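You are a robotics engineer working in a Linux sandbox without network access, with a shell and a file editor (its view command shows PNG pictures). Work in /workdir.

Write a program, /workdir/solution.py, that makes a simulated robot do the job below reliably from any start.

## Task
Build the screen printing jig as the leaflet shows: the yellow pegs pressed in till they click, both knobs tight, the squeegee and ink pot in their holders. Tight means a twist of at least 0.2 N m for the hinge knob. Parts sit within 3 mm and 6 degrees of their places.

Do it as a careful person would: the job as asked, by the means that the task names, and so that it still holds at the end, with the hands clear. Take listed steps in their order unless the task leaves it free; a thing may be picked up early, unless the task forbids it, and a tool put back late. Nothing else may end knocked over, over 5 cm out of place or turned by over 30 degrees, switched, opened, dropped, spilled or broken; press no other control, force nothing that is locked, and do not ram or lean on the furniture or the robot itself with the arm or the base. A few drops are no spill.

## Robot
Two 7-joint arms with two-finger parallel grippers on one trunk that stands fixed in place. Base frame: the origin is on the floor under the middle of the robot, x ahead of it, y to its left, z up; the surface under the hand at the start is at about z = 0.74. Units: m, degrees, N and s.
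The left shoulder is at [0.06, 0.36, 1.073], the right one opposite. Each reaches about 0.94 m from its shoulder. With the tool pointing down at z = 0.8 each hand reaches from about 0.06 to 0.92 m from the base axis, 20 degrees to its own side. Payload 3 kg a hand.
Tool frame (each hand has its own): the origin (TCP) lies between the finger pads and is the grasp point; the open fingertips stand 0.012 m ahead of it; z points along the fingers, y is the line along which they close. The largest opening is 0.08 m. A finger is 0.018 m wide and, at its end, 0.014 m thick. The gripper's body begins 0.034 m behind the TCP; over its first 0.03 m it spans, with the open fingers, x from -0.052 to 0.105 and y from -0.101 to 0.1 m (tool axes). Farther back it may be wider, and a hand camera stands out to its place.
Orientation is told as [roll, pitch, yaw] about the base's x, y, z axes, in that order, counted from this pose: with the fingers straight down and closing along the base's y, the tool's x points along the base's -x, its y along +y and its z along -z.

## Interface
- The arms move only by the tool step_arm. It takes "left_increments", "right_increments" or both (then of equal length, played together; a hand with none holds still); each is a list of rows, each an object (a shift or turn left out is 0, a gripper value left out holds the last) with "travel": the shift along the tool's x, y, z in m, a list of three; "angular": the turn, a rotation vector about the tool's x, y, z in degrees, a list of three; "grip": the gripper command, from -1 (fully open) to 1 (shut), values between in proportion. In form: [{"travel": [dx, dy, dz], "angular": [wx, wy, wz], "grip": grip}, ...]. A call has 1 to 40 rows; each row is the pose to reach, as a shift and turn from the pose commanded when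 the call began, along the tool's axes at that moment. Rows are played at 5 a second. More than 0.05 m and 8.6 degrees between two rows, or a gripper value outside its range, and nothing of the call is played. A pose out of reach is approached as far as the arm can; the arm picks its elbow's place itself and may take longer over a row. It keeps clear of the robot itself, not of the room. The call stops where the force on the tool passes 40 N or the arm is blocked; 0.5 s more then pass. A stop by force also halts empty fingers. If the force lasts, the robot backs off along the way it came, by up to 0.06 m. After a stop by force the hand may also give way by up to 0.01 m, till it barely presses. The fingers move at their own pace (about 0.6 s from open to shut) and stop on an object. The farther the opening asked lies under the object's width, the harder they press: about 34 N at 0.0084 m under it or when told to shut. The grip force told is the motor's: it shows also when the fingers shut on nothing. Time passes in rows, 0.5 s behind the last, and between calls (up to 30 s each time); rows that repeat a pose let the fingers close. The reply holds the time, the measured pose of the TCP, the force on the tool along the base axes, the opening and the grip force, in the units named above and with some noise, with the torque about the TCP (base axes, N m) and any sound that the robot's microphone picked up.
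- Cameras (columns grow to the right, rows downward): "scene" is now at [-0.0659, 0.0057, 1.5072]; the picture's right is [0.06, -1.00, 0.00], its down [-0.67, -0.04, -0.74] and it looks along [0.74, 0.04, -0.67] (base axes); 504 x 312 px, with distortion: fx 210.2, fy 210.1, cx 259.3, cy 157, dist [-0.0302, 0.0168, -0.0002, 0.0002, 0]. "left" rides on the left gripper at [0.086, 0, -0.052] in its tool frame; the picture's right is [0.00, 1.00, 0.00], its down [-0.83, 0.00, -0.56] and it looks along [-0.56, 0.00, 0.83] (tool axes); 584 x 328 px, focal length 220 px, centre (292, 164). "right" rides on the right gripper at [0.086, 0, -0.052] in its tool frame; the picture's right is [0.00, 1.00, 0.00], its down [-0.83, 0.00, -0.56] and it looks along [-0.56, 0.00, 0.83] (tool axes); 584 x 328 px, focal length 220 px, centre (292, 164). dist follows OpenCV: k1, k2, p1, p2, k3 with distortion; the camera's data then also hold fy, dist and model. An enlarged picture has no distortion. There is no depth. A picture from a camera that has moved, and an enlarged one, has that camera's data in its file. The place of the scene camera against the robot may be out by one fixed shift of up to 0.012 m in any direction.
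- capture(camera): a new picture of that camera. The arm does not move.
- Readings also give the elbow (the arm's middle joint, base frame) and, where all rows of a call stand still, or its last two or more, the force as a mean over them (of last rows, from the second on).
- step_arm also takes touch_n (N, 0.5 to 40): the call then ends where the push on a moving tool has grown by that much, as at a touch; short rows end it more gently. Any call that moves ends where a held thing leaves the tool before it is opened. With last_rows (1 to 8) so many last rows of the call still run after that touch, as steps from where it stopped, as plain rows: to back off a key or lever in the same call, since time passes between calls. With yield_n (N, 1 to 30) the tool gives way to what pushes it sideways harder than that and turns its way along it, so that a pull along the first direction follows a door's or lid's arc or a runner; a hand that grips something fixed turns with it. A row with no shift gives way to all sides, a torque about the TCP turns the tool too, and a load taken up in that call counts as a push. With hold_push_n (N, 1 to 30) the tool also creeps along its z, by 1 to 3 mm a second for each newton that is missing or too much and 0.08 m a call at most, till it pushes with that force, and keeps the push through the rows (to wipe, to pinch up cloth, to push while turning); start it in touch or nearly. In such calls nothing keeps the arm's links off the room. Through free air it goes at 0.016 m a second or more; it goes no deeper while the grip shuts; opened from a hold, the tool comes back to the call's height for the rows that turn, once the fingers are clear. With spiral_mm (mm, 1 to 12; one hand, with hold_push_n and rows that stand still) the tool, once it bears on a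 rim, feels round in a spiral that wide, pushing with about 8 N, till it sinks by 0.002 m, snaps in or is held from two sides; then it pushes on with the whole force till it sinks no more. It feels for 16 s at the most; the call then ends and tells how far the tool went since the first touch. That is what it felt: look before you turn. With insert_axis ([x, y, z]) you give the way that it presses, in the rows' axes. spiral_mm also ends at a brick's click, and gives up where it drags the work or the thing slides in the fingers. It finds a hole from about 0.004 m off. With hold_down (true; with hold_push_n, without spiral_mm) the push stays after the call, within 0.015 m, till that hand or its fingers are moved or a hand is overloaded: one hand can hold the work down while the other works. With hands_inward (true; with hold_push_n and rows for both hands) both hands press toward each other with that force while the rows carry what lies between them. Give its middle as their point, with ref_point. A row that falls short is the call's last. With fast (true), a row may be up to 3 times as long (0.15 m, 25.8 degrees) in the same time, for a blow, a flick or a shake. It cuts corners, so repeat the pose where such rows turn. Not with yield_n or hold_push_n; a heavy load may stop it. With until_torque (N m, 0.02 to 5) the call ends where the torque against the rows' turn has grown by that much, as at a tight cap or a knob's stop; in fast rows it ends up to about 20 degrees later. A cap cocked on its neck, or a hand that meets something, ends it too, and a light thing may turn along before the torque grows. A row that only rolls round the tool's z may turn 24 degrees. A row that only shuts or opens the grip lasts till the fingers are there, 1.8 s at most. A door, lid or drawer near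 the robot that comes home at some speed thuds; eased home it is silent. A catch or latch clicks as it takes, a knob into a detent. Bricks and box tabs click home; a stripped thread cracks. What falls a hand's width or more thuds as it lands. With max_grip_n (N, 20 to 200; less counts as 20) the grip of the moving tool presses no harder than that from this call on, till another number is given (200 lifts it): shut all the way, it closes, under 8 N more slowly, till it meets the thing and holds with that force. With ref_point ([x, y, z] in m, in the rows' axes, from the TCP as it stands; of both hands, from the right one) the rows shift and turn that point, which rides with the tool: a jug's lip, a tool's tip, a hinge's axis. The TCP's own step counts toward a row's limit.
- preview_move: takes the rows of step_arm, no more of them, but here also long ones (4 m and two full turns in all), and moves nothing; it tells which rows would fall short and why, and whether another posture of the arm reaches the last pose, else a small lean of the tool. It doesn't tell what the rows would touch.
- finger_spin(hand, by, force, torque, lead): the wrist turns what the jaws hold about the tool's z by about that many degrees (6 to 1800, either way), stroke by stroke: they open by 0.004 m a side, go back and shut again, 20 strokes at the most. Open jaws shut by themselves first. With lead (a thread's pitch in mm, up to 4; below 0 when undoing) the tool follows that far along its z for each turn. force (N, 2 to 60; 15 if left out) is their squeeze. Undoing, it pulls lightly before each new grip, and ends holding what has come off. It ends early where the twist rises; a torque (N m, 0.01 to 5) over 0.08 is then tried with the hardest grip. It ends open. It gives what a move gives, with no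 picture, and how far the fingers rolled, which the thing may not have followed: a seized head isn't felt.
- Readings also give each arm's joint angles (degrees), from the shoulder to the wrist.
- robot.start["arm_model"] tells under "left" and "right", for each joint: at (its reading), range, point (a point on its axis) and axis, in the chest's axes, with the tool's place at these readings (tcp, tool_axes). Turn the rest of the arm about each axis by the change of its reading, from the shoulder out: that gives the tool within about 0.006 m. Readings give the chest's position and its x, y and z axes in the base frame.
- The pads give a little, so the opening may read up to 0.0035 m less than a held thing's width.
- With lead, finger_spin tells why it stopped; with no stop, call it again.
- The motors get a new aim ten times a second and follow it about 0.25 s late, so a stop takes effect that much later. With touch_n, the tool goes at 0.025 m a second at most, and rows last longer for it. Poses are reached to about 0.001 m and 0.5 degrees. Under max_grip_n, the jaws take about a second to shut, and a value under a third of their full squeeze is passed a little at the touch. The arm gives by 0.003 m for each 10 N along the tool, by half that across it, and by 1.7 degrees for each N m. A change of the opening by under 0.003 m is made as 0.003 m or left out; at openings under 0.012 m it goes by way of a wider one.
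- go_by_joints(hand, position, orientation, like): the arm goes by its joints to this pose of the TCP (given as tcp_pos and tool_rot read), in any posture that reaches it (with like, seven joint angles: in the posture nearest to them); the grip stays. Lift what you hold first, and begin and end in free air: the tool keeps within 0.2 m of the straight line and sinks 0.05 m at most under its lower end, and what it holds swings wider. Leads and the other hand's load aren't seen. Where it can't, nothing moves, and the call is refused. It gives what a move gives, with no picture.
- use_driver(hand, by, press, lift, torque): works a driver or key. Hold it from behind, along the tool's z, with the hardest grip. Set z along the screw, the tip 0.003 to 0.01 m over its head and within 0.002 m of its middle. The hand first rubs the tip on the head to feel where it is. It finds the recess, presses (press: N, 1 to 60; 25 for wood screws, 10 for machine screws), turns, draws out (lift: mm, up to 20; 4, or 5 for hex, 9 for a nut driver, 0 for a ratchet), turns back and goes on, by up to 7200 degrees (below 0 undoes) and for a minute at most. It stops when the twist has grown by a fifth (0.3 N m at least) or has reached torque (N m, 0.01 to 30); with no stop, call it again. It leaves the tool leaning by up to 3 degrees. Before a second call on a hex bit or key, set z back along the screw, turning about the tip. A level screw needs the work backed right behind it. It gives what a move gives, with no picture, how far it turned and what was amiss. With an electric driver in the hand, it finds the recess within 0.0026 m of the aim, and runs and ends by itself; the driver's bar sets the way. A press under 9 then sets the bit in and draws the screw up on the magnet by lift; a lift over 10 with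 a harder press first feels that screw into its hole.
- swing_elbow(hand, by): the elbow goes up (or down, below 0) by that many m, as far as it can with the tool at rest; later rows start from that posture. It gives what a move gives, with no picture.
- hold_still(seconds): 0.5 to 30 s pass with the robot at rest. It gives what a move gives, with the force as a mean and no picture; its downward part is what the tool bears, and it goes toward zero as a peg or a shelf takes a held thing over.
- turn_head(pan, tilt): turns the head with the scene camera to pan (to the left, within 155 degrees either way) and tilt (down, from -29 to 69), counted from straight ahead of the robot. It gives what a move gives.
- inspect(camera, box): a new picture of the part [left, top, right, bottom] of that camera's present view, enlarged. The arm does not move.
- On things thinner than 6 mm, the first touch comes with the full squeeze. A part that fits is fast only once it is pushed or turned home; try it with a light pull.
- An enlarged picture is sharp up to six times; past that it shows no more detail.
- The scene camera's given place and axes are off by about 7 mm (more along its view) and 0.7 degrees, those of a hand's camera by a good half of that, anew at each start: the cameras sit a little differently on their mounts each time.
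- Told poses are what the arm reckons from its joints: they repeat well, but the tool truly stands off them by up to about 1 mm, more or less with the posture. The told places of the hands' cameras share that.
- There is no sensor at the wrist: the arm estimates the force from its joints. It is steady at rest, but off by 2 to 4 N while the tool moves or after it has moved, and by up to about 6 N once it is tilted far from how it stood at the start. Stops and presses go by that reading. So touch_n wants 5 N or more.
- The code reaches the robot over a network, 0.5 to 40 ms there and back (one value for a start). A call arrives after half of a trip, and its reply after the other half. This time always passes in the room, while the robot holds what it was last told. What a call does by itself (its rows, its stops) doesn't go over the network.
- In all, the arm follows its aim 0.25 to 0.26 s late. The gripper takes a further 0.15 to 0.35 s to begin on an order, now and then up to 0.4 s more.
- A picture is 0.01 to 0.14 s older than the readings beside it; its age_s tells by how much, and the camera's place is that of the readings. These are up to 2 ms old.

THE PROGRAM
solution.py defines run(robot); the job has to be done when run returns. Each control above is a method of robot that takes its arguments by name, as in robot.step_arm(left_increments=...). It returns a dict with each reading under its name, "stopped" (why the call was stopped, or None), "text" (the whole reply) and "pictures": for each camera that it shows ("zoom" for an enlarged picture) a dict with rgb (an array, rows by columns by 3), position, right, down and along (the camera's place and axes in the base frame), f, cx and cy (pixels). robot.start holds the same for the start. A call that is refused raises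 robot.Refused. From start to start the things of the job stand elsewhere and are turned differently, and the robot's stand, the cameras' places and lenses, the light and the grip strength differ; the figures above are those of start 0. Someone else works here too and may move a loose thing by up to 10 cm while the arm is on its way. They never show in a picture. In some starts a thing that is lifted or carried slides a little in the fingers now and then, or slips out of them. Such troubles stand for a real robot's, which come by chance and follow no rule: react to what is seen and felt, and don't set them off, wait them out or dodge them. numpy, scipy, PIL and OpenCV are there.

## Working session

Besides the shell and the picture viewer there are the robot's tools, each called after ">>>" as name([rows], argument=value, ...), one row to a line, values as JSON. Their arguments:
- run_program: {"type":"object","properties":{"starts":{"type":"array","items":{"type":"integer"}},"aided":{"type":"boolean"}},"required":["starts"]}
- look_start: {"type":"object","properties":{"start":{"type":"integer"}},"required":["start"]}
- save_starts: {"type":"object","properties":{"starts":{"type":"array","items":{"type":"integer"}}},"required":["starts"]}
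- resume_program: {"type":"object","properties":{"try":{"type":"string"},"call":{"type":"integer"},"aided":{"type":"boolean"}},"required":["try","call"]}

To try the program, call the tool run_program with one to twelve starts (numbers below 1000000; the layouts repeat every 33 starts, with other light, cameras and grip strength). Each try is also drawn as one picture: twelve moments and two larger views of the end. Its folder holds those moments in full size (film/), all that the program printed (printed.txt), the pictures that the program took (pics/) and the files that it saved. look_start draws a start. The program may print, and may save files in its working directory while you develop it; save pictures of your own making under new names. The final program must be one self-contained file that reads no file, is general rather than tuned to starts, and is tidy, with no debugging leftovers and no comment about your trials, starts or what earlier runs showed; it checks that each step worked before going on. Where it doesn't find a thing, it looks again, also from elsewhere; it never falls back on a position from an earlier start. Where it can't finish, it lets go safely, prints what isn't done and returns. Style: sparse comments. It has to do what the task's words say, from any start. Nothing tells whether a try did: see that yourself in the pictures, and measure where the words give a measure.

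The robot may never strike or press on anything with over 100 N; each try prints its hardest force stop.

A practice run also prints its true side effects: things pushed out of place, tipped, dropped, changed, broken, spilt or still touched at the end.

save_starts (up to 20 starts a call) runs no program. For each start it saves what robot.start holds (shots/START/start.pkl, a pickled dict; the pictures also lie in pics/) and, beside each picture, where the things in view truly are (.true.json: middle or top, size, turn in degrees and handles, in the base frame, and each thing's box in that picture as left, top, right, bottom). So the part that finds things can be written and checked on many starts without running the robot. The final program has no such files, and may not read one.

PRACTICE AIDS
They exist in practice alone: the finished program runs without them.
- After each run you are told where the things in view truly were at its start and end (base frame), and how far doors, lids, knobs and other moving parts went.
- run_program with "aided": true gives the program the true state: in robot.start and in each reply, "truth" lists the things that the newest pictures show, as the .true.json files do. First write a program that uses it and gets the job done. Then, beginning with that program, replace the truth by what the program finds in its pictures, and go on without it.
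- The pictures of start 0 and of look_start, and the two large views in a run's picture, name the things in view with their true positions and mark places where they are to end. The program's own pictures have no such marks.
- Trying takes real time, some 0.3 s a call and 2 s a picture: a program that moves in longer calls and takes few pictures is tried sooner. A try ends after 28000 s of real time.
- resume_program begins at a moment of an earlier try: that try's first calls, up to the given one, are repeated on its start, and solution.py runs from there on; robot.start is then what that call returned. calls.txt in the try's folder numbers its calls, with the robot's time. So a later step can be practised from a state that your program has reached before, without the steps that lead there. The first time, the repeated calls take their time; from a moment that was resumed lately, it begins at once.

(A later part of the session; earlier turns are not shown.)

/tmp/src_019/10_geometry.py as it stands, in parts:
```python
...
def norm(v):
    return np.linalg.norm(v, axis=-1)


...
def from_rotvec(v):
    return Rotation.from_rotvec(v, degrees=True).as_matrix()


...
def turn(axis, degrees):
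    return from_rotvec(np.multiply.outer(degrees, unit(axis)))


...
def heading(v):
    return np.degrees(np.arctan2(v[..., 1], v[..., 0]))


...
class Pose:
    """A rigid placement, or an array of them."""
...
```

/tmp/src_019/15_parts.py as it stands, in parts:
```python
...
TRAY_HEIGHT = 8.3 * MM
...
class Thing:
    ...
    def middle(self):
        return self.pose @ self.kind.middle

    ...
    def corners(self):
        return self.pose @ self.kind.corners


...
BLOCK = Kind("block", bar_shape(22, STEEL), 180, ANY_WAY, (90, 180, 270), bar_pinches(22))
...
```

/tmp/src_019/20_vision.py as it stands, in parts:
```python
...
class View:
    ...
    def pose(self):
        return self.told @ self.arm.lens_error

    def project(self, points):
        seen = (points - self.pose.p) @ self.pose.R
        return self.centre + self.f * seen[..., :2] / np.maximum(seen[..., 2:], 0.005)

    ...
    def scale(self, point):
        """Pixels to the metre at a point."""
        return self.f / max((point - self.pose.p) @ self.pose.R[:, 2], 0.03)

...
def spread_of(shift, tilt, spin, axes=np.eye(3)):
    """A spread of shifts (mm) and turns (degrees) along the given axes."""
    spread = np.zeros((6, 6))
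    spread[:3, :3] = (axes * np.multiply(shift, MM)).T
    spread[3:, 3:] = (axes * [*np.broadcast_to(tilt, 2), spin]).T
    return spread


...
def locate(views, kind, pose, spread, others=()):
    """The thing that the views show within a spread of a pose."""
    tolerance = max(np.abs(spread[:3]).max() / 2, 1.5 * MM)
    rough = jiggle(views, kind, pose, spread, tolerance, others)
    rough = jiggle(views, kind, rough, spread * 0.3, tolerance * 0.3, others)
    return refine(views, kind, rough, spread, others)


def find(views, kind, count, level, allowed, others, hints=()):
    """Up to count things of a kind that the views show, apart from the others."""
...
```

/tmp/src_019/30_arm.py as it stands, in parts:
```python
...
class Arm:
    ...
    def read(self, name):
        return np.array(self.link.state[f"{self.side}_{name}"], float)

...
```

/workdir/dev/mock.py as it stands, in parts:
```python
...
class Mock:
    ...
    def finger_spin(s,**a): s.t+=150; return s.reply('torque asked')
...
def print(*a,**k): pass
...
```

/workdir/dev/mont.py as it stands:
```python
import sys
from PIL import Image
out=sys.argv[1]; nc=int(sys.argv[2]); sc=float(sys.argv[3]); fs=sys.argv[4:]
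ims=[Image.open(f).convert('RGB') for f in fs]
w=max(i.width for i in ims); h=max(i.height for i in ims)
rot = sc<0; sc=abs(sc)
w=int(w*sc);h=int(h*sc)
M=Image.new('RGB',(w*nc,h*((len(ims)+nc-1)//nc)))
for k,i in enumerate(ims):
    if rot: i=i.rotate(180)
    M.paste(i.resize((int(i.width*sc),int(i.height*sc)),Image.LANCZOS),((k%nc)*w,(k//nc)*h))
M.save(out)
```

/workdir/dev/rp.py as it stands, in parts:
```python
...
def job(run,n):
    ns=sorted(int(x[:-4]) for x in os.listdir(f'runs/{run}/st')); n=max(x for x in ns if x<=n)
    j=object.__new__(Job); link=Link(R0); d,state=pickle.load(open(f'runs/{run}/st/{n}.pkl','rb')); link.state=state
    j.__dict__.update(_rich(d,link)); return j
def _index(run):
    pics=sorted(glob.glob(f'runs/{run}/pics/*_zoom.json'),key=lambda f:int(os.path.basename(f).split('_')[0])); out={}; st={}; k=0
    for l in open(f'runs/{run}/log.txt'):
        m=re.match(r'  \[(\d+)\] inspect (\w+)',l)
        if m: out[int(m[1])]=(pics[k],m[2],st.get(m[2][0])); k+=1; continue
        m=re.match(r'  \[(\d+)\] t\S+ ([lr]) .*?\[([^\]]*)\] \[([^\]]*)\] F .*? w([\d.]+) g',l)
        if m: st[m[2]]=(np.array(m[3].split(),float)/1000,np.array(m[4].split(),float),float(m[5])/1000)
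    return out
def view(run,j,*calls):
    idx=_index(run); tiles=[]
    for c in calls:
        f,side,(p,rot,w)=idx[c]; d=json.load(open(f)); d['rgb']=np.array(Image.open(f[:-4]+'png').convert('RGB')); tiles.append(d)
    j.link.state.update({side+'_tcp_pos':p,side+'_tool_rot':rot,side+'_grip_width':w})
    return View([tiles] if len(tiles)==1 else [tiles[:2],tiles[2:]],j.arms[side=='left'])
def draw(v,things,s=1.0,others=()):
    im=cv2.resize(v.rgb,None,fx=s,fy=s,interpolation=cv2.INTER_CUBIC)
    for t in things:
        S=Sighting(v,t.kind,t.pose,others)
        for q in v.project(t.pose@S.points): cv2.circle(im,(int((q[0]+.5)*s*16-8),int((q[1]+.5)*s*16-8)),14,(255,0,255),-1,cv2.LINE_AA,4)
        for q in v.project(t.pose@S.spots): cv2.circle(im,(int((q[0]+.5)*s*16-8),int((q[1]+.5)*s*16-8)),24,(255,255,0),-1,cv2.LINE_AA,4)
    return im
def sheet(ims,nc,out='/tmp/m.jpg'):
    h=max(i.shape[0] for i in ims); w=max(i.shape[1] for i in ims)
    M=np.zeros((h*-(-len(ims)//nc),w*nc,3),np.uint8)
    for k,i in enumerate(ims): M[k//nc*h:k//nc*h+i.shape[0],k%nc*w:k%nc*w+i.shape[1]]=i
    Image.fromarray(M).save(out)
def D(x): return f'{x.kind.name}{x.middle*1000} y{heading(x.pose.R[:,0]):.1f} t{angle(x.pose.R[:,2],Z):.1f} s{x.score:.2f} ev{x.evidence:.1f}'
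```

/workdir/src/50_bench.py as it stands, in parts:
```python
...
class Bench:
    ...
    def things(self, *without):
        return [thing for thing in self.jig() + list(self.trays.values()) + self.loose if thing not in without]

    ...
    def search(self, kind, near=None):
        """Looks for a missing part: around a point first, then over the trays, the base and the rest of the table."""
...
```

```bash
cd /workdir; grep -a 'finger0' runs/020_start34/log.txt | cut -c1-260; cp solution.py /tmp/sol_020.py; cat > solution.py <<'E'
def run(robot):
    for k in range(3):
        r = robot.finger_spin(hand="left", by=1080 if k == 0 else 180, lead=1, torque=0.35, force=30)
        print([l for l in r["text"].splitlines() if l.startswith(("time", "left_tcp", "left_ft", "left_torque", "left_tool", "fingers", "strokes", "stopped", "sound", "heard"))])
    print(r["text"])
E
```

```text
  [577] t1065(144.5) l finger0 {'by': 1080, 'lead': 1, 'torque': 0.35} [764.2  34.2 815.3] [ -0.5  -0.4 129.5] F [-1.9 -0.4  0.7] T [ 0.04 -0.16  0.25] w41.2 g0 q7,67,32,58,-34,64,-193 fingers rolled: 1060.0 | strokes: 7
  [578] t1128(148.5) l finger0 {'by': 1080, 'lead': 1, 'torque': 0.35} [763.7  34.7 812.8] [ -0.5   0.4 128.9] F [0.1 0.  0.3] T [-0.03  0.13  0.1 ] w41.2 g0 q7,66,32,60,-33,62,-193 fingers rolled: 900.0 | strokes: 6
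  [579] t1197(164.4) l finger0 {'by': 1080, 'lead': 1, 'torque': 0.35} [763.1  34.2 814.3] [ -0.6   0.7 128.5] F [-0.8 -0.4 -0.5] T [-0.11  0.06  0.19] w40.5 g0 q6,66,32,61,-34,61,-193 fingers rolled: 900.0 | strokes: 6
  [580] t1264(165.0) l finger0 {'by': 1080, 'lead': 1, 'torque': 0.35} [763.   35.2 814.9] [ -0.5   0.8 128.5] F [-0.5 -1.4  1. ] T [0.16 0.04 0.06] w41.6 g0 q6,65,32,61,-34,61,-194 fingers rolled: 721.0 | strokes: 6
  [596] t1356(150.9) l finger0 {'by': 1080, 'lead': 1, 'torque': 0.35} [764.1  34.9 814.2] [  0.    0.4 130.5] F [-1.1 -0.8 -0.2] T [-0.04  0.01  0.14] w41.6 g0 q6,67,34,59,-35,62,-192 fingers rolled: 880.0 | strokes: 6
  [597] t1423(174.0) l finger0 {'by': 1080, 'lead': 1, 'torque': 0.35} [763.6  34.9 814.4] [  0.    0.3 -34.7] F [-0.4  0.   0.5] T [-0.25  0.04  0.02] w42.1 g0 q22,62,4,60,-4,59,-8 fingers rolled: 519.0 | strokes: 7 | stopped: the twist at the wrist rose to t
  [626] t1533(135.7) r finger0 {'by': 1080, 'lead': 1, 'torque': 0.35} [ 766.6 -134.3  816.8] [  0.5   0.8 -97.7] F [ 0.2 -0.5  1.5] T [0.01 0.02 0.07] w41.2 g0 q31,54,-18,76,20,52,106 fingers rolled: 1060.0 | strokes: 7
  [627] t1595(112.8) r finger0 {'by': 1080, 'lead': 1, 'torque': 0.35} [ 766.2 -134.7  814.3] [  1.    0.7 -98. ] F [ 0.  -0.2  0.4] T [ 0.14 -0.13 -0.06] w41.2 g0 q30,54,-16,77,18,50,107 fingers rolled: 900.0 | strokes: 6
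  [628] t1665(151.1) r finger0 {'by': 1080, 'lead': 1, 'torque': 0.35} [ 765.8 -135.   813.4] [ 0.  -0.9 35.7] F [-0.8 -0.1  1.3] T [ 0.09 -0.09 -0.05] w40.5 g0 q12,53,7,77,-7,50,-14 fingers rolled: 466.0 | strokes: 8
  [629] t1709(100.7) r finger0 {'by': 1080, 'lead': 1, 'torque': 0.35} [ 765.6 -134.2  813.5] [  0.3   0.4 -83.8] F [-0.7 -0.3  2.9] T [-0.08 -0.23 -0.06] w40.9 g0 q28,54,-14,76,14,51,94 fingers rolled: 477.0 | strokes: 5 | stopped: the twist at the wrist rose
```

>>> resume_program(try="020_start34", call=578)

```text
start 34: the program ran to its end; ended at 1184 s after 3 calls; force stops 0; side effects: none; picture: runs/021_start34/film.png
truly, at the start (base frame, m): printing jig base middle [0.732, -0.05, 0.771], turned -90.0 degrees; screen bumper middle [0.733, -0.422, 0.761], turned 57.0 degrees; tag platen middle [0.86, -0.403, 0.755], turned 10.0 degrees; hinge shim middle [0.727, 0.371, 0.752], turned 122.0 degrees; hinge block middle [0.65, 0.334, 0.759], turned -151.0 degrees; keeper plate middle [0.64, 0.215, 0.756], turned -131.0 degrees; hinge shim middle [0.627, -0.401, 0.76], turned -90.0 degrees; hinge block middle [0.638, -0.316, 0.759], turned -171.0 degrees; keeper plate middle [0.653, -0.479, 0.751], turned 98.0 degrees; tag screen middle [0.82, 0.237, 0.756], turned -89.0 degrees; tag squeegee middle [0.806, -0.203, 0.759], turned -151.0 degrees; sealed ink pot middle [0.648, 0.124, 0.77], turned -89.0 degrees; register peg middle [0.722, -0.235, 0.763], turned -90.0 degrees; register peg middle [0.66, -0.256, 0.755], turned 91.0 degrees; register peg middle [0.759, -0.382, 0.755], turned -23.0 degrees; hinge knob middle [0.734, 0.108, 0.757], turned -175.0 degrees
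truly, at the end (base frame, m): printing jig base middle [0.669, -0.051, 0.771], turned -89.0 degrees; screen bumper middle [0.561, -0.053, 0.759], turned -31.0 degrees; tag platen middle [0.646, -0.051, 0.762], turned 91.0 degrees; hinge shim middle [0.743, 0.034, 0.759], turned 91.0 degrees; hinge block middle [0.742, 0.035, 0.774], turned -89.0 degrees; keeper plate middle [0.743, 0.034, 0.788], turned 91.0 degrees; hinge shim middle [0.745, -0.135, 0.759], turned -89.0 degrees; hinge block middle [0.745, -0.135, 0.774], turned 91.0 degrees; keeper plate middle [0.745, -0.136, 0.788], turned 90.0 degrees; tag screen middle [0.652, -0.051, 0.78], turned -89.0 degrees; tag squeegee middle [0.804, -0.196, 0.756], turned -146.0 degrees; sealed ink pot middle [0.648, 0.124, 0.77], turned -89.0 degrees; register peg middle [0.685, -0.015, 0.759], turned -80.0 degrees; register peg middle [0.605, -0.016, 0.758], turned 152.0 degrees; hinge knob middle [0.764, 0.035, 0.8], turned 159.0 degrees; hinge knob middle [0.742, -0.487, 0.757], turned 41.0 degrees
['time_s: 1161.5', 'left_tcp_pos: [0.7644, 0.0342, 0.8123]', 'left_tool_rot: [0.4, 0.2, -35.7]', 'left_ft_force: [-1.1, -1.4, 0.4]', 'left_torque: [-0.11, 0.07, 0.02]', 'fingers rolled: 209.0', 'strokes: 4', 'stopped: the twist at the wrist rose to the torque asked for']
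['time_s: 1173.5', 'left_tcp_pos: [0.7644, 0.0342, 0.8123]', 'left_tool_rot: [0.1, 0.2, -37.5]', 'left_ft_force: [-0.5, -0.4, 0.3]', 'left_torque: [-0.01, 0.1, -0.02]', 'fingers rolled: 1.0', 'strokes: 2', 'stopped: the twist at the wrist rose to the torque asked for']
['time_s: 1183.8', 'left_tcp_pos: [0.7643, 0.0342, 0.8125]', 'left_tool_rot: [-0.2, -0.1, 142.5]', 'left_ft_force: [-0.9, -0.1, -0.2]', 'left_torque: [-0.01, 0.05, 0.03]', 'fingers rolled: 180.0', 'strokes: 2']
time_s: 1183.8
left_tcp_pos: [0.7643, 0.0342, 0.8125]
left_tool_rot: [-0.2, -0.1, 142.5]
left_ft_force: [-0.9, -0.1, -0.2]
left_mean force: [-0.97, -0.11, -0.18]
left_torque: [-0.01, 0.05, 0.03]
left_grip_width: 0.0409
left_finger_force: 0.0
left_joint angles: [8.0, 66.3, 29.9, 58.3, -31.2, 62.6, -180.7]
left_elbow: [0.3691, 0.2749, 1.1349]
right_tcp_pos: [0.4601, -0.5199, 1.02]
right_tool_rot: [0.0, 0.2, 0.1]
right_ft_force: [0.2, -1.2, 1.1]
right_mean force: [0.15, -1.15, 0.89]
right_torque: [0.29, -0.13, -0.04]
right_grip_width: 0.0322
right_finger_force: 0.0
right_joint angles: [6.6, -18.4, -27.9, 144.3, -10.8, 52.8, -13.6]
right_elbow: [0.0339, -0.4019, 1.396]
chest position: [0.0001, 0.0001, 1.0731]
chest axes: [[1.0, 0.0, 0.0], [0.0, 1.0, 0.0], [0.0, 0.0, 1.0]]
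head pan, tilt: [-4.0, 44.5]
fingers rolled: 180.0
strokes: 2
```

```bash
cd /workdir; cp /tmp/sol_020.py solution.py; for s in 34 35; do echo == $s; grep -a -B10 -A22 'sits False' runs/020_start$s/ev.txt | grep -av SNAP | cut -c1-170; done | head -120
```

```text
== 34
399 t727 > pick  block[641.0 -314.6 757.2] y99.3 t15.4 s0.67 R seat c0.8 w22 tilt15 at[-0 0 24] z[0.0 0.0 -1.0]
404 t740  = grip w21.9 block[640.2 -313.5 757.2] y99.3 t14.9 s0.66 
409 t747  = look_in_hand block[745.9 -135.6 830.1] y1.7 t28.3 s0.55 in [3.5 0.3 24.5][-1.7 -151.5 -0.8] 
409 t747  = follow_base base[668.3 -50.8 773.4] y0.5 t0.0 s0.66 
412 t750  = look_in_hand block[744.5 -135.7 832.5] y0.4 t0.2 s0.56 in [3.7 0.3 24.7][-1.5 -151.5 -0.5] 
412 t750  = follow_base base[668.2 -51.0 773.4] y0.5 t0.0 s0.61 
412 t750 = line_up [735.3 -135.8 786.9] yaw-1 tilt29 
418 t760  = press 14 0.785 0.004 False 
418 t760 = insert True off[0.4 0.3 27.9] 
422 t763  = follow_base base[668.4 -51.0 773.4] y0.5 t0.0 s0.59 
426 t769 = sits False block[744.8 -134.9 770.1] y0.7 t1.2 s0.17 
426 t769 > press_home  block[744.3 -135.1 802.3] y0.4 t0.2 s1.00 seat[75 -85 8]
434 t779  = press 14 False 
438 t782  = follow_base base[668.5 -51.2 773.4] y0.6 t0.0 s0.78 
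442 t789 = sits False block[744.8 -135.3 771.9] y0.6 t2.7 s0.14 
442 t789 > recover  
444 t791  = follow_base base[668.8 -51.4 773.4] y0.5 t0.0 s0.84 
450 t803 = examine block[739.6 -135.6 804.8] y-0.8 t20.4 s0.81 
450 t803 > pick  block[739.6 -135.6 804.8] y-0.8 t20.4 s0.81 R seat c0.3 w22 tilt13 at[0 0 16] z[-0.1 0.0 -1.0]
455 t814  = grip w21.9 block[738.8 -135.5 804.8] y-0.9 t20.7 s0.89 
460 t819  = look_in_hand block[744.4 -135.5 831.7] y0.8 t0.5 s0.93 in [-2.0 -0.1 17.0][0.4 171.8 0.9] 
460 t819  = follow_base base[668.4 -50.9 773.4] y0.5 t0.0 s0.78 
460 t819 = line_up [744.6 -135.3 780.5] yaw0 tilt8 
463 t831 = insert True off[0.8 0.1 0.1] 
467 t835  = follow_base base[668.7 -51.1 773.4] y0.5 t0.0 s0.74 
467 t835 = sits True block[744.7 -135.4 774.5] y0.8 t0.1 s0.81 
474 t848 = examine screen[820.6 236.3 756.5] y0.9 t0.2 s0.73 
474 t848 > pick  screen[820.6 236.3 756.5] y0.9 t0.2 s0.73 L seat c0.5 w14 tilt8 at[-66 58 18] z[0.1 0.0 -1.0]
480 t857  = grip w13.8 screen[820.0 236.2 756.3] y1.0 t0.2 s0.79 
486 t864  = look_in_hand screen[652.8 -51.2 808.2] y0.4 t0.1 s0.83 in [-63.2 -58.1 27.1][0.1 -172.5 0.2] 
486 t864  = follow_base base[668.7 -51.1 773.4] y0.5 t0.0 s0.00 
486 t864 = line_up [676.9 7.1 789.9] yaw1 tilt8 
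488 t871 = insert True off[0.1 -0.1 1.0] 
492 t874  = follow_base base[669.0 -52.1 773.4] y0.5 t0.0 s0.73 
492 t874 = sits True screen[652.3 -51.9 780.3] y0.9 t0.1 s0.89 
== 35
387 t657 = examine keeper[636.6 297.6 750.8] y89.2 t0.3 s0.90 
387 t657 > pick  keeper[636.6 297.6 750.8] y89.2 t0.3 s0.90 L seat c1.8 w66 tilt0 at[0 0 15] z[0.0 -0.0 -1.0]
393 t667  = grip w65.5 keeper[636.8 297.9 750.8] y89.2 t0.4 s0.96 
399 t675  = look_in_hand keeper[764.0 76.0 806.6] y-0.6 t38.7 s0.89 in [-9.2 0.2 31.4][-104.8 -105.1 37.0] 
399 t675  = follow_base base[688.4 3.0 773.0] y-0.6 t0.0 s0.41 
403 t679  = look_in_hand keeper[764.3 87.7 825.1] y-0.8 t0.3 s0.67 in [-9.8 0.3 31.1][-104.9 -105.2 36.9] 
403 t679  = follow_base base[688.1 2.9 773.0] y-0.6 t0.0 s0.68 
403 t679 = line_up [764.1 114.1 803.2] yaw-90 tilt39 
405 t686 = insert True off[0.3 -0.7 -1.9] 
409 t690  = follow_base base[688.1 2.9 773.0] y-0.6 t0.0 s0.65 
415 t699 = sits False keeper[764.2 87.1 784.5] y-0.2 t1.9 s0.26 
415 t699 > press_home  keeper[764.4 86.4 786.1] y-0.4 t0.3 s1.00 seat[75 85 30]
422 t710  = follow_base base[688.5 3.4 773.0] y-0.6 t0.0 s0.80 
428 t718 = sits False keeper[764.4 87.6 784.6] y0.5 t4.0 s0.24 
428 t718 > recover  
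431 t720  = follow_base base[688.3 2.7 773.0] y-0.5 t0.0 s0.87 
443 t735 = examine  
443 t735 > recover  
446 t739  = follow_base base[688.7 2.7 773.0] y-0.6 t0.0 s0.86 
446 t739 > search  keeper [764 86 786]
463 t758 = examine keeper[627.1 -245.0 759.1] y-0.4 t0.3 s0.88 
463 t758 > pick  keeper[627.1 -245.0 759.1] y-0.4 t0.3 s0.88 R seat c1.0 w22 tilt0 at[-0 0 13] z[0.0 0.0 -1.0]
468 t766  = grip w21.1 keeper[627.1 -245.0 759.0] y179.7 t0.4 s0.97 
473 t772  = look_in_hand keeper[763.2 -82.5 823.8] y179.5 t0.2 s0.93 in [-0.0 0.1 14.3][179.8 0.0 -0.3] 
473 t772  = follow_base base[689.5 2.6 773.0] y-0.5 t0.0 s0.83 
473 t772 = line_up [763.6 -83.2 799.3] yaw-1 tilt0 
475 t780 = insert True off[-0.1 0.2 -0.7] 
479 t783  = follow_base base[689.5 2.5 773.0] y-0.5 t0.0 s0.60 
479 t783 = sits True keeper[763.9 -82.8 787.9] y179.4 t0.5 s0.95 
486 t796 = examine keeper[763.6 143.7 747.4] y-0.6 t27.3 s0.86 
486 t796 > pick  keeper[763.6 143.7 747.4] y-0.6 t27.3 s0.86 L seat c4.6 w66 tilt5 at[0 -7 15] z[0.0 -0.4 -0.9]
492 t807  = grip w65.5 keeper[763.1 144.3 747.5] y-0.6 t27.0 s0.95 
499 t817  = look_in_hand keeper[765.2 86.9 824.3] y179.4 t0.3 s0.94 in [-11.4 -0.1 11.2][-115.3 115.3 -22.5] 
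```

```bash
cd /workdir; ls runs/020_start35/ov | grep -E '^0(39|40|41)'; ls runs/020_start34/ov | grep -E '^04(0|1|2)'; python3 dev/mont.py /tmp/m.png 2 0.6 runs/020_start35/ov/0399_hand.jpg runs/020_start35/ov/0403_hand.jpg runs/020_start34/ov/0409_hand.jpg runs/020_start34/ov/0412_hand.jpg; grep -aE '^  \[(39[0-9]|40[0-9])\]' runs/020_start35/log.txt | cut -c1-230
```

```text
0399_base.jpg
0399_hand.jpg
0403_base.jpg
0403_hand.jpg
0409_base.jpg
0415_sits.jpg
0409_base.jpg
0409_hand.jpg
0412_base.jpg
0412_hand.jpg
0422_base.jpg
0426_sits.jpg
  [390] inspect left (0.3)
  [391] t663(1.3) l step_a6 {'touch_n': 7} [636.9 298.  785. ] [-0.4 -0.4 -0.9] F [ 2.1 -0.3 -2.2] T [-0.1   0.06 -0.03] w79.7 g0 q6,33,-0,120,1,27,4 
  [392] t666(2.0) l step_a13 {'touch_n': 7} [637.1 297.7 762.6] [-0.4 -0.4 -0.9] F [ 1.   0.4 -2.3] T [-0.08  0.    0.03] w79.7 g0 q6,36,-0,119,1,25,4 
  [393] t667(1.8) l step_a1  [637.1 297.7 762.6] [-0.4 -0.4 -0.9] F [ 1.1  0.6 -1.8] T [-0.11  0.02  0.02] w65.5 g30 q6,36,-0,119,1,25,4 
  [394] t669(1.4) l step_a4  [637.  297.8 768. ] [-0.3 -0.4 -0.9] F [ 0.8  1.  -4. ] T [-0.15  0.08 -0.19] w65.5 g30 q6,35,-0,119,1,25,4 
  [395] t670(1.2) l step_a3  [636.7 297.8 788.3] [-0.3 -0.4 -0.9] F [ 0.4 -0.6 -3.4] T [-0.02  0.01 -0.23] w65.5 g30 q6,32,-0,120,1,27,4 
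  [396] t671(0.8) r go_by_0  [ 460.1 -520.1 1019.8] [ 0.  -0.1  0. ] F [-1.2  0.4  3.2] T [-0.09 -0.14  0.06] w32.9 g0 q6,-18,-28,144,-11,52,-14 
  [397] t675(4.8) l step_a18  [763.9  87.1 835.6] [  0.   -0.1 -90.4] F [-0.2 -1.7 -1.9] T [ 0.04 -0.06 -0.03] w65.5 g30 q10,55,17,70,-16,57,-62 
  [398] inspect left (0.4)
  [399] inspect left (0.3)
  [400] t676(1.4) r go_by_0  [ 460.1 -520.1 1019.8] [ 0.  -0.1  0. ] F [-1.   0.2  2. ] T [-0.06 -0.08  0.03] w32.9 g0 q6,-18,-28,144,-11,52,-14 
  [401] t679(3.9) l step_a11  [764.4 114.7 840.3] [  0.1 -38.5 -90.8] F [ 0.5 -0.7 -2.5] T [-0.1  -0.01 -0.06] w65.5 g30 q-17,59,40,84,7,41,-91 
  [402] inspect left (0.4)
  [403] inspect left (0.4)
  [404] t680(1.7) l step_a4  [764.5 114.  828.6] [  0.  -38.6 -90.7] F [ 1.8  0.7 -1.9] T [-0.14  0.09 -0.03] w65.5 g30 q-17,60,40,83,7,41,-91 
  [405] t686(6.9) l step_a29 {'touch_n': 6} [764.4 113.4 801.3] [ -0.6 -38.5 -89.9] F [ 0.3  0.7 -0.9] T [-0.14 -0.06  0.07] w65.5 g30 q-16,63,39,82,7,39,-92 
  [406] t688(1.4) l step_a1  [764.5 113.7 801.3] [ -0.6 -38.5 -89.9] F [ 0.5  0.9 -1. ] T [-0.22 -0.03 -0.01] w76.6 g0 q-16,63,39,82,7,39,-92 
  [407] t690(1.2) l step_a7  [764.3 114.  841.1] [ -0.6 -38.5 -89.9] F [-0.7 -0.4 -4. ] T [-0.34 -0.16 -0.26] w76.6 g0 q-17,59,40,84,8,41,-90 
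  [408] inspect left (0.3)
  [409] inspect left (0.3)
```

View /tmp/m.png

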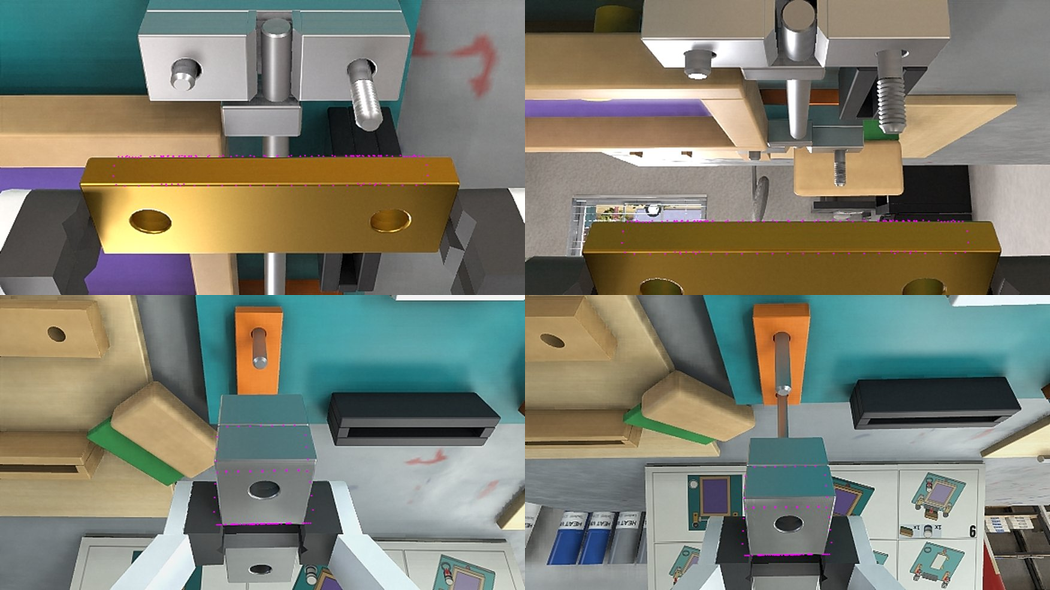

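```bash
cd /workdir; cat > dev/inhand.py <<'E'
"""Lists in-hand fits that differ much from the planned grasp."""
import re,sys,numpy as np
for d in sys.argv[1:]:
    L=open(d+'/ev.txt',errors='ignore').read().splitlines(); at=None
    for i,l in enumerate(L):
        m=re.search(r'> pick .* s([\d.]+) .* tilt(\d+) at\[([^\]]*)\] z\[([^\]]*)\]',l)
        if m: at=np.array(m[3].split(),float); z=np.array(m[4].split(),float); pick=l
        if '> hand_over' in l or '> set_down' in l: at=None if 'hand_over' in l else at
        m=re.search(r'look_in_hand (\w+( pot)?)\[.* t([\d.]+) s([\d.]+).* in \[([^\]]*)\]\[([^\]]*)\]',l)
        if m and at is not None:
            from scipy.spatial.transform import Rotation as R
            p=np.array(m[5].split(),float); r=R.from_rotvec(np.array(m[6].split(),float),degrees=True).as_matrix()
            tcp=-r.T@p; zz=r[2]; a=np.degrees(np.arccos(np.clip(zz@z/np.linalg.norm(z),-1,1)))
            dp=np.linalg.norm(tcp-at)
            if dp>3.5 or a>7:
                nxt=next((x for x in L[i:] if ' insert ' in x or ' ! ' in x),''); sit=next((x for x in L[i:] if ' sits ' in x or ' ! ' in x),'')
                print(d[5:],l.split()[0],m[1],f's{m[4]} d{dp:.1f} a{a:.0f} at{at} tcp{tcp.round(0)}','|',' '.join(nxt.split()[3:6]),nxt.split()[-1],'|',' '.join(sit.split()[3:5]))
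E
python3 dev/inhand.py runs/018_start* runs/019_start* runs/020_start*
```

```text
019_start49 506 screen s0.55 d8.0 a5 at[-183.    0.   16.] tcp[-184.    1.   24.] | insert True off[0.1 -0.6] | sits True
020_start34 409 block s0.55 d8.7 a28 at[-0.  0. 24.] tcp[-9. -0. 23.] | insert True off[0.4 27.9] | sits False
020_start34 412 block s0.56 d8.6 a28 at[-0.  0. 24.] tcp[-9. -0. 23.] | insert True off[0.4 27.9] | sits False
020_start35 399 keeper s0.89 d27.1 a39 at[ 0.  0. 15.] tcp[-0. 27. 19.] | insert True off[0.3 -1.9] | sits False
020_start35 403 keeper s0.67 d27.2 a39 at[ 0.  0. 15.] tcp[-0. 27. 18.] | insert True off[0.3 -1.9] | sits False
```

```bash
cd /workdir; sed -n '/^39[0-9] /p' runs/020_start34/ev.txt | cut -c1-200; grep -aE '^  \[(39[0-9]|40[0-9]|41[0-2])\]' runs/020_start34/log.txt | cut -c1-130;  for d in runs/018_start* runs/019_start* runs/020_start*; do grep -a '= examine' $d/ev.txt | awk -v d=$d '{for(i=1;i<=NF;i++){if($i~/^t[0-9]+\.[0-9]$/)t=substr($i,2)+0}; r=t%90; if(r>45)r=90-r; if(r>3) print substr(d,6),$0}' ; done | cut -c1-130
```

```text
393 t714  = follow_base base[668.8 -51.7 773.4] y0.4 t0.0 s0.91 
393 t714 = sits True block[743.1 33.6 774.3] y-179.1 t0.2 s0.87 
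393 t714 SNAP work_on block mem316
399 t727 = examine block[641.0 -314.6 757.2] y99.3 t15.4 s0.67 
399 t727 > pick  block[641.0 -314.6 757.2] y99.3 t15.4 s0.67 R seat c0.8 w22 tilt15 at[-0 0 24] z[0.0 0.0 -1.0]
  [390] t712(2.9) l step_a1  [743.3  33.8 787.6] [0.1 0.4 0.7] F [-0.4 -0.2  1.2] T [-0.2   0.14  0.06] w32.9 g0 q26,60,-1,67,1,53
  [391] t714(1.3) l step_a7  [742.4  33.7 825.9] [0.1 0.4 0.7] F [-0.1 -1.1  0.3] T [0.1  0.19 0.13] w32.9 g0 q26,56,-1,69,1,56,26
  [392] inspect left (0.4)
  [393] inspect left (0.4)
  [394] t719(3.2) l step_a20  [ 460.3  520.2 1019.8] [-0.1  0.   0.1] F [ 0.6 -1.2  0.9] T [0.18 0.19 0.13] w32.9 g0 q-2,-17,-20,1
  [395] t720(0.9) l go_by_0  [ 460.1  520.5 1019.8] [-0.1  0.1  0.1] F [-1.  -0.3  1.3] T [-0.12  0.03  0.2 ] w32.9 g0 q-22,-16,0,
  [396] t723(1.9) r step_a10  [ 639.8 -313.3  882.7] [ 0.1  0.8 54.4] F [1.1 0.2 0.7] T [ 0.05 -0.01  0.07] w80.0 g0 q20,22,-15,12
  [397] inspect right (0.3)
  [398] t727(2.7) r step_a15  [ 639.8 -318.3  883.4] [  0.    0.4 -45.9] F [ 0.4 -0.3  1.5] T [ 0.16 -0.16 -0.09] w80.0 g0 q35,24,
  [399] inspect right (0.3)
  [400] t734(4.9) r step_a23  [ 627.9 -317.2  808.3] [-15.5  -1.5  99. ] F [ 0.5 -0.5  3.2] T [0.01 0.11 0.02] w34.0 g0 q-6,28,9,1
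  [401] inspect right (0.3)
  [402] t735(1.3) r step_a6 {'touch_n': 7} [ 630.6 -315.4  791.3] [-15.   -1.7  99.4] F [ 1.5 -1.1  1.6] T [ 0.15  0.11 -0.05] w34
  [403] t739(2.4) r step_a13 {'touch_n': 7} [ 637.1 -314.3  770.2] [-15.   -1.7  99.4] F [ 1.  -0.2  3.1] T [0.21 0.22 0.04] w34.0
  [404] t740(2.1) r step_a1  [ 636.7 -314.5  770. ] [-15.   -1.7  99.4] F [ 0.2 -1.4  3.6] T [0.28 0.02 0.07] w21.9 g30 q-4,34,7,1
  [405] t741(3.4) r step_a4  [ 636.8 -314.4  776.5] [-15.   -1.7  99.4] F [-0.3 -0.5  2.2] T [ 0.19 -0.04  0.01] w21.9 g30 q-5,34,
  [406] t742(2.8) r step_a3  [ 636.8 -314.6  796.4] [-15.   -1.6  99.4] F [0.7 0.4 1.8] T [-0.11  0.03 -0.11] w21.9 g30 q-4,30,8,1
  [407] t747(12.4) r step_a20  [ 744.1 -136.   844.9] [ 0.  -0.2  0.5] F [0.1 0.1 1.3] T [ 0.   -0.05  0.19] w21.9 g30 q28,46,-12,
  [408] inspect right (0.5)
  [409] inspect right (0.4)
  [410] t750(6.2) r step_a9  [ 735.9 -136.2  845. ] [  0.9 -28.4  -1. ] F [ 1.2 -1.   1.6] T [0.12 0.11 0.23] w21.9 g30 q39,41,-20
  [411] inspect right (0.6)
  [412] inspect right (0.5)
018_start14 272 t464 = examine shim[641.5 309.9 759.7] y-0.9 t12.8 s0.99 
018_start14 540 t1294 = examine squeegee[860.1 -333.2 792.8] y95.2 t10.3 s0.49 
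018_start14 550 t1310 = examine squeegee[808.7 -324.9 781.5] y89.6 t5.4 s0.66 
018_start14 560 t1329 = examine squeegee[811.8 -341.3 772.0] y90.4 t19.5 s0.66 
018_start14 570 t1347 = examine squeegee[812.0 -340.9 771.1] y91.3 t20.4 s0.62 
018_start14 580 t1366 = examine squeegee[812.2 -327.7 771.6] y89.2 t20.0 s0.71 
018_start14 590 t1383 = examine squeegee[812.5 -327.1 770.1] y89.6 t19.7 s0.64 
018_start14 600 t1401 = examine squeegee[813.4 -327.7 768.3] y89.6 t20.5 s0.64 
018_start14 610 t1419 = examine squeegee[815.4 -331.4 762.4] y88.7 t22.8 s0.78 
018_start15 316 t557 = examine shim[632.5 383.8 756.6] y109.4 t14.9 s0.93 
018_start15 647 t1446 = examine squeegee[776.7 55.3 793.8] y89.8 t14.7 s0.85 
018_start17 623 t1511 = examine squeegee[784.9 -150.6 793.9] y-90.0 t16.7 s0.85 
018_start17 675 t1591 = examine squeegee[785.6 -152.6 794.3] y90.7 t17.6 s0.84 
018_start17 729 t1669 = examine squeegee[785.3 -151.6 794.3] y-89.9 t16.9 s0.83 
018_start18 333 t601 = examine shim[689.8 372.9 756.9] y38.5 t7.5 s0.96 
018_start18 357 t645 = examine shim[670.9 -492.6 751.9] y67.4 t11.8 s0.95 
018_start19 163 t297 = examine peg[741.9 -293.8 759.8] y10.9 t121.9 s0.86 
018_start19 408 t709 = examine block[629.9 198.0 759.3] y144.6 t7.5 s0.71 
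018_start19 506 t884 = examine keeper[620.5 -269.9 754.5] y8.5 t24.7 s0.95 
018_start41 395 t718 = examine block[816.1 -545.1 758.6] y60.7 t12.6 s0.65 
018_start41 448 t805 = examine keeper[683.9 212.4 758.4] y-1.2 t3.4 s0.84 
019_start33 301 t550 = examine shim[668.2 470.6 758.6] y4.5 t10.9 s0.94 
019_start38 354 t638 = examine platen[818.7 -493.1 754.9] y151.2 t8.6 s0.89 
019_start38 665 t1455 = examine squeegee[755.2 -335.9 760.8] y-104.3 t73.3 s0.89 
019_start47 278 t474 = examine shim[640.1 310.4 760.2] y-0.8 t12.5 s0.94 
019_start48 356 t623 = examine shim[630.4 384.0 756.0] y109.6 t14.7 s0.89 
020_start34 399 t727 = examine block[641.0 -314.6 757.2] y99.3 t15.4 s0.67 
020_start34 450 t803 = examine block[739.6 -135.6 804.8] y-0.8 t20.4 s0.81 
020_start34 498 t882 = examine keeper[640.5 213.6 756.0] y138.5 t7.9 s0.95 
020_start34 664 t1767 = examine squeegee[804.0 -196.3 756.7] y-146.6 t98.4 s0.91 
020_start35 254 t435 = examine shim[661.4 422.7 758.6] y4.2 t11.9 s0.98 
020_start35 486 t796 = examine keeper[763.6 143.7 747.4] y-0.6 t27.3 s0.86 
020_start36 326 t568 = examine shim[629.4 330.1 754.4] y158.4 t23.7 s0.94 
020_start37 303 t533 = examine shim[689.5 -593.3 751.3] y104.4 t12.8 s0.98 
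020_start37 354 t635 = examine block[733.0 237.4 756.9] y87.9 t16.9 s0.67 
020_start40 296 t532 = examine platen[851.9 -591.9 754.7] y2.7 t16.1 s0.86 
020_start40 458 t799 = examine keeper[684.8 155.4 758.5] y-0.3 t4.3 s0.92 
020_start44 418 t738 = examine keeper[620.7 227.2 756.1] y125.4 t8.9 s0.97 
```

```bash
cd /workdir; cat > /tmp/t2.py <<'E'
exec(open('dev/rp.py').read())
ims=[]
for run,n in (('020_start34',399),('020_start37',354),('018_start41',395),('018_start19',408)):
    j=job(run,n); idx=_index(run); calls=[c for c in sorted(idx) if n-4<c<=n]
    vs=[view(run,j,c) for c in calls]
    l=[x for x in open(f'runs/{run}/ev.txt',errors='ignore') if x.startswith(f'{n} ') and 'examine' in x][0]
    p=np.array(re.search(r'\[([^\]]*)\]',l)[1].split(),float)/1000
    th=min((t for t in j.loose if t.kind is BLOCK),key=lambda t:norm(t.middle-p))
    others=j.things(th)
    print(run,calls,'prior',D(th),'up',th.pose.R[2])
    f=find(vs,BLOCK,1,th.corners[:,2].min(),lambda q:norm((q-th.middle)[:,:2])<0.05,others,[th.pose])[0]
    print('  found',D(f),'up',f.pose.R[2])
    best=[]
    for roll in (0,90,180,270):
        R=turn(Z,heading(f.pose.R[:,0]))@turn(X,roll); m=np.r_[f.middle[:2],j.table+TRAY_HEIGHT+0.011]
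        t=locate(vs,BLOCK,Pose(m-R@BLOCK.middle,R),spread_of((3,3,0.3),0.3,3),others); print('   roll',roll,D(t)); best.append(t)
    b=max(best,key=lambda t:t.evidence)
    for v in vs[:2]:
        c=v.project(f.middle); h=int(0.05*v.scale(f.middle))
        for t in (f,b):
            im=draw(v,[t],2.0,others); x,y=(c*2).astype(int); im=im[max(y-2*h,0):y+2*h,max(x-2*h,0):x+2*h]; ims.append(cv2.resize(im,(270,270),interpolation=cv2.INTER_AREA))
sheet(ims,4)
E
python3 /tmp/t2.py
```

```text
020_start34 [397, 399] prior block[ 637.93 -315.62  758.62] y99.1 t2.3 s0.73 ev149.8 up [-0.01  0.04  1.  ]
  found block[ 641.03 -314.57  757.24] y99.3 t15.4 s0.67 ev90.4 up [ 0.03 -0.26  0.96]
   roll 0 block[ 637.54 -315.58  759.42] y98.9 t0.2 s0.63 ev80.7
   roll 90 block[ 637.54 -315.63  759.42] y98.9 t89.9 s0.39 ev8.9
   roll 180 block[ 637.51 -315.58  759.38] y98.8 t179.9 s0.60 ev57.8
   roll 270 block[ 639.91 -315.32  759.55] y98.4 t90.3 s0.30 ev-14.6
020_start37 [351, 354] prior block[729.58 237.15 758.15] y87.5 t1.0 s0.78 ev179.2 up [-0.    0.02  1.  ]
  found block[733.02 237.38 756.85] y87.9 t16.9 s0.67 ev99.6 up [ 0.03 -0.29  0.96]
   roll 0 block[729.18 237.29 759.01] y87.5 t0.3 s0.63 ev79.5
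   roll 90 block[729.43 237.15 758.86] y88.0 t89.9 s0.40 ev11.4
   roll 180 block[729.06 237.16 759.06] y87.4 t179.9 s0.60 ev56.2
   roll 270 block[730.19 237.27 758.92] y90.1 t90.4 s0.36 ev4.0
018_start41 [393, 395] prior block[ 816.03 -545.01  758.74] y60.8 t11.9 s0.64 ev125.9 up [0.19 0.08 0.98]
  found block[ 816.09 -545.08  758.61] y60.7 t12.6 s0.65 ev85.5 up [0.19 0.1  0.98]
   roll 0 block[ 816.33 -546.69  759.19] y57.5 t1.0 s0.36 ev3.8
   roll 90 block[ 814.88 -546.79  759.27] y54.1 t90.0 s0.25 ev-25.2
   roll 180 block[ 816.68 -546.41  758.63] y57.5 t179.1 s0.32 ev-7.6
   roll 270 block[ 814.5  -547.68  759.35] y53.4 t90.2 s0.22 ev-37.2
018_start19 [405, 408] prior block[631.29 199.01 761.12] y144.5 t0.9 s0.63 ev130.0 up [-0.01 -0.01  1.  ]
  found block[629.89 198.01 759.31] y144.6 t7.5 s0.71 ev95.8 up [-0.    0.13  0.99]
   roll 0 block[630.39 198.92 759.67] y144.8 t0.3 s0.65 ev83.5
   roll 90 block[630.39 198.89 759.62] y144.4 t90.1 s0.39 ev7.3
   roll 180 block[630.45 198.93 759.65] y144.8 t179.8 s0.58 ev48.9
   roll 270 block[630.51 198.77 759.5 ] y144.5 t89.9 s0.39 ev10.7
```

View /tmp/m.jpg

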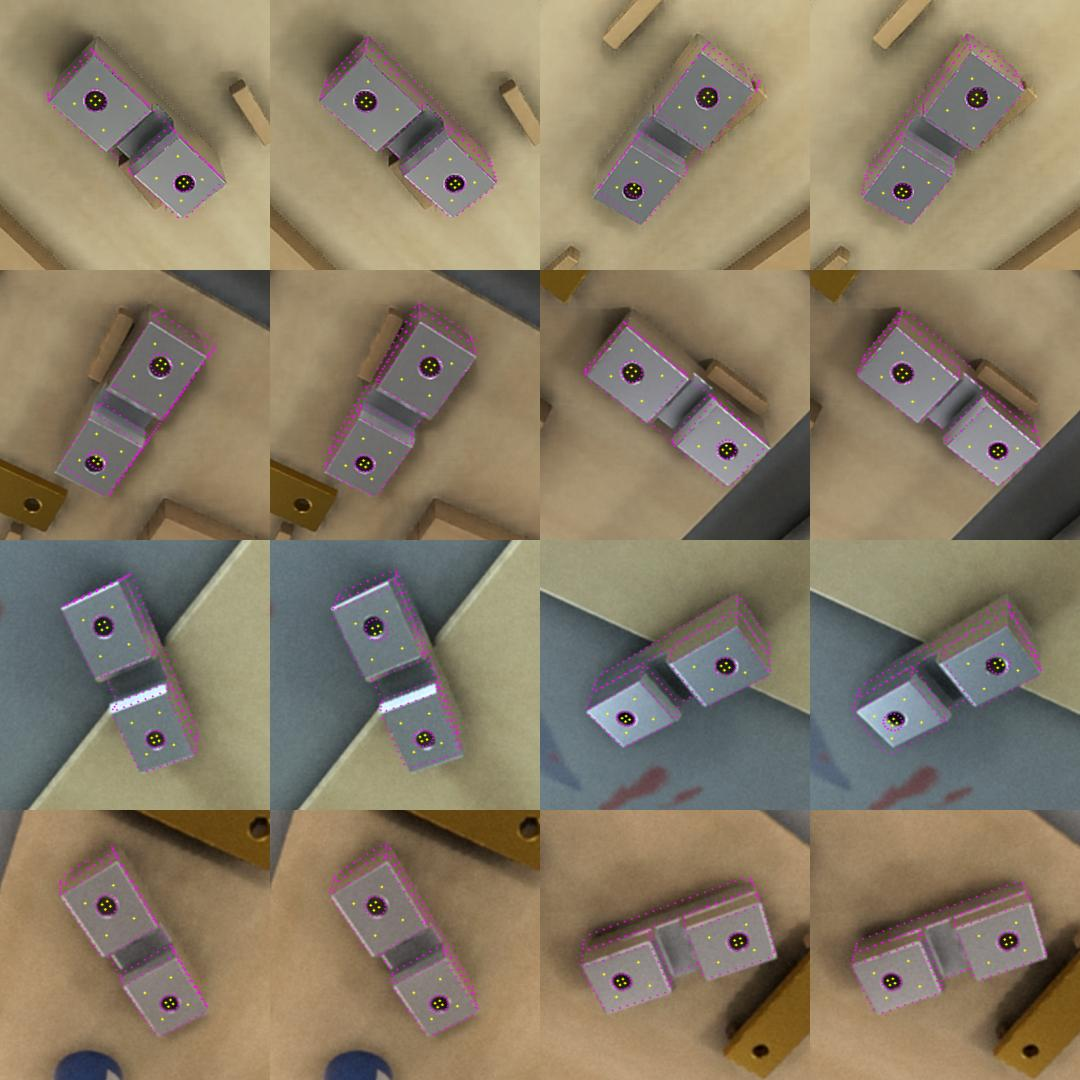

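```bash
cd /workdir; ls -d runs/*/ | tr '\n' ' ' | cut -c1-1500; echo; python3 dev/inhand.py $(ls runs/01[0-7]_start*/ev.txt | sed 's,/ev.txt,,') | cut -c1-170
```

```text
runs/002_start0/ runs/003_start0/ runs/004_start0/ runs/005_start0/ runs/006_start0/ runs/007_start0/ runs/008_start0/ runs/009_start0/ runs/010_start0/ runs/011_start2/ runs/011_start5/ runs/012_start0/ runs/012_start1/ runs/012_start10/ runs/012_start11/ runs/012_start12/ runs/012_start13/ runs/012_start3/ runs/012_start4/ runs/012_start6/ runs/012_start7/ runs/012_start8/ runs/012_start9/ runs/013_start0/ runs/013_start2/ runs/013_start3/ runs/013_start7/ runs/014_start0/ runs/014_start1/ runs/014_start2/ runs/014_start4/ runs/014_start6/ runs/014_start7/ runs/015_start0/ runs/015_start11/ runs/015_start2/ runs/015_start3/ runs/015_start6/ runs/015_start9/ runs/016_start0/ runs/016_start1/ runs/016_start12/ runs/016_start4/ runs/016_start5/ runs/016_start6/ runs/016_start7/ runs/017_start10/ runs/017_start11/ runs/017_start13/ runs/017_start2/ runs/017_start3/ runs/017_start39/ runs/017_start8/ runs/018_start14/ runs/018_start15/ runs/018_start16/ runs/018_start17/ runs/018_start18/ runs/018_start19/ runs/018_start41/ runs/019_start33/ runs/019_start38/ runs/019_start42/ runs/019_start47/ runs/019_start48/ runs/019_start49/ runs/019_start50/ runs/020_start34/ runs/020_start35/ runs/020_start36/ runs/020_start37/ runs/020_start40/ runs/020_start43/ runs/020_start44/ runs/021_start34/ 

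013_start0 209 peg s0.62 d4.6 a4 at[-0.  0. 23.] tcp[-4.  0. 22.] | insert True off[2.3 1.8] | 
013_start2 88 peg s0.69 d2.0 a7 at[-0.  0. 23.] tcp[-1.  0. 22.] | insert True off[-0.1 0.7] | follow_base the
013_start2 90 peg s0.70 d2.1 a8 at[-0.  0. 23.] tcp[-1.  0. 21.] | insert True off[-0.1 0.7] | follow_base the
013_start2 139 peg s0.73 d10.2 a31 at[-0.  0. 23.] tcp[-7.  0. 15.] | follow_base the base -10.7] | follow_base the
016_start1 740 squeegee s0.58 d27.2 a1 at[-5.  0. 41.] tcp[ 0.  0. 68.] | insert True off[-0.8 -2.8] | sits True
016_start12 668 squeegee s0.99 d3.6 a1 at[ 0. -4. 39.] tcp[-0. -4. 43.] | insert True off[2.2 -0.7] | sits True
017_start11 195 peg s0.72 d17.6 a32 at[ 7.  0. 16.] tcp[ 9.  0. 33.] | insert True off[-0.5 -0.6] | sits True
017_start8 307 platen s0.84 d26.9 a33 at[-8.  0. 19.] tcp[-20.   0.  43.] | insert True off[0.2 -2.0] | sits True
017_start8 310 platen s0.57 d25.4 a31 at[-8.  0. 19.] tcp[-20.  -0.  42.] | insert True off[0.2 -2.0] | sits True
```

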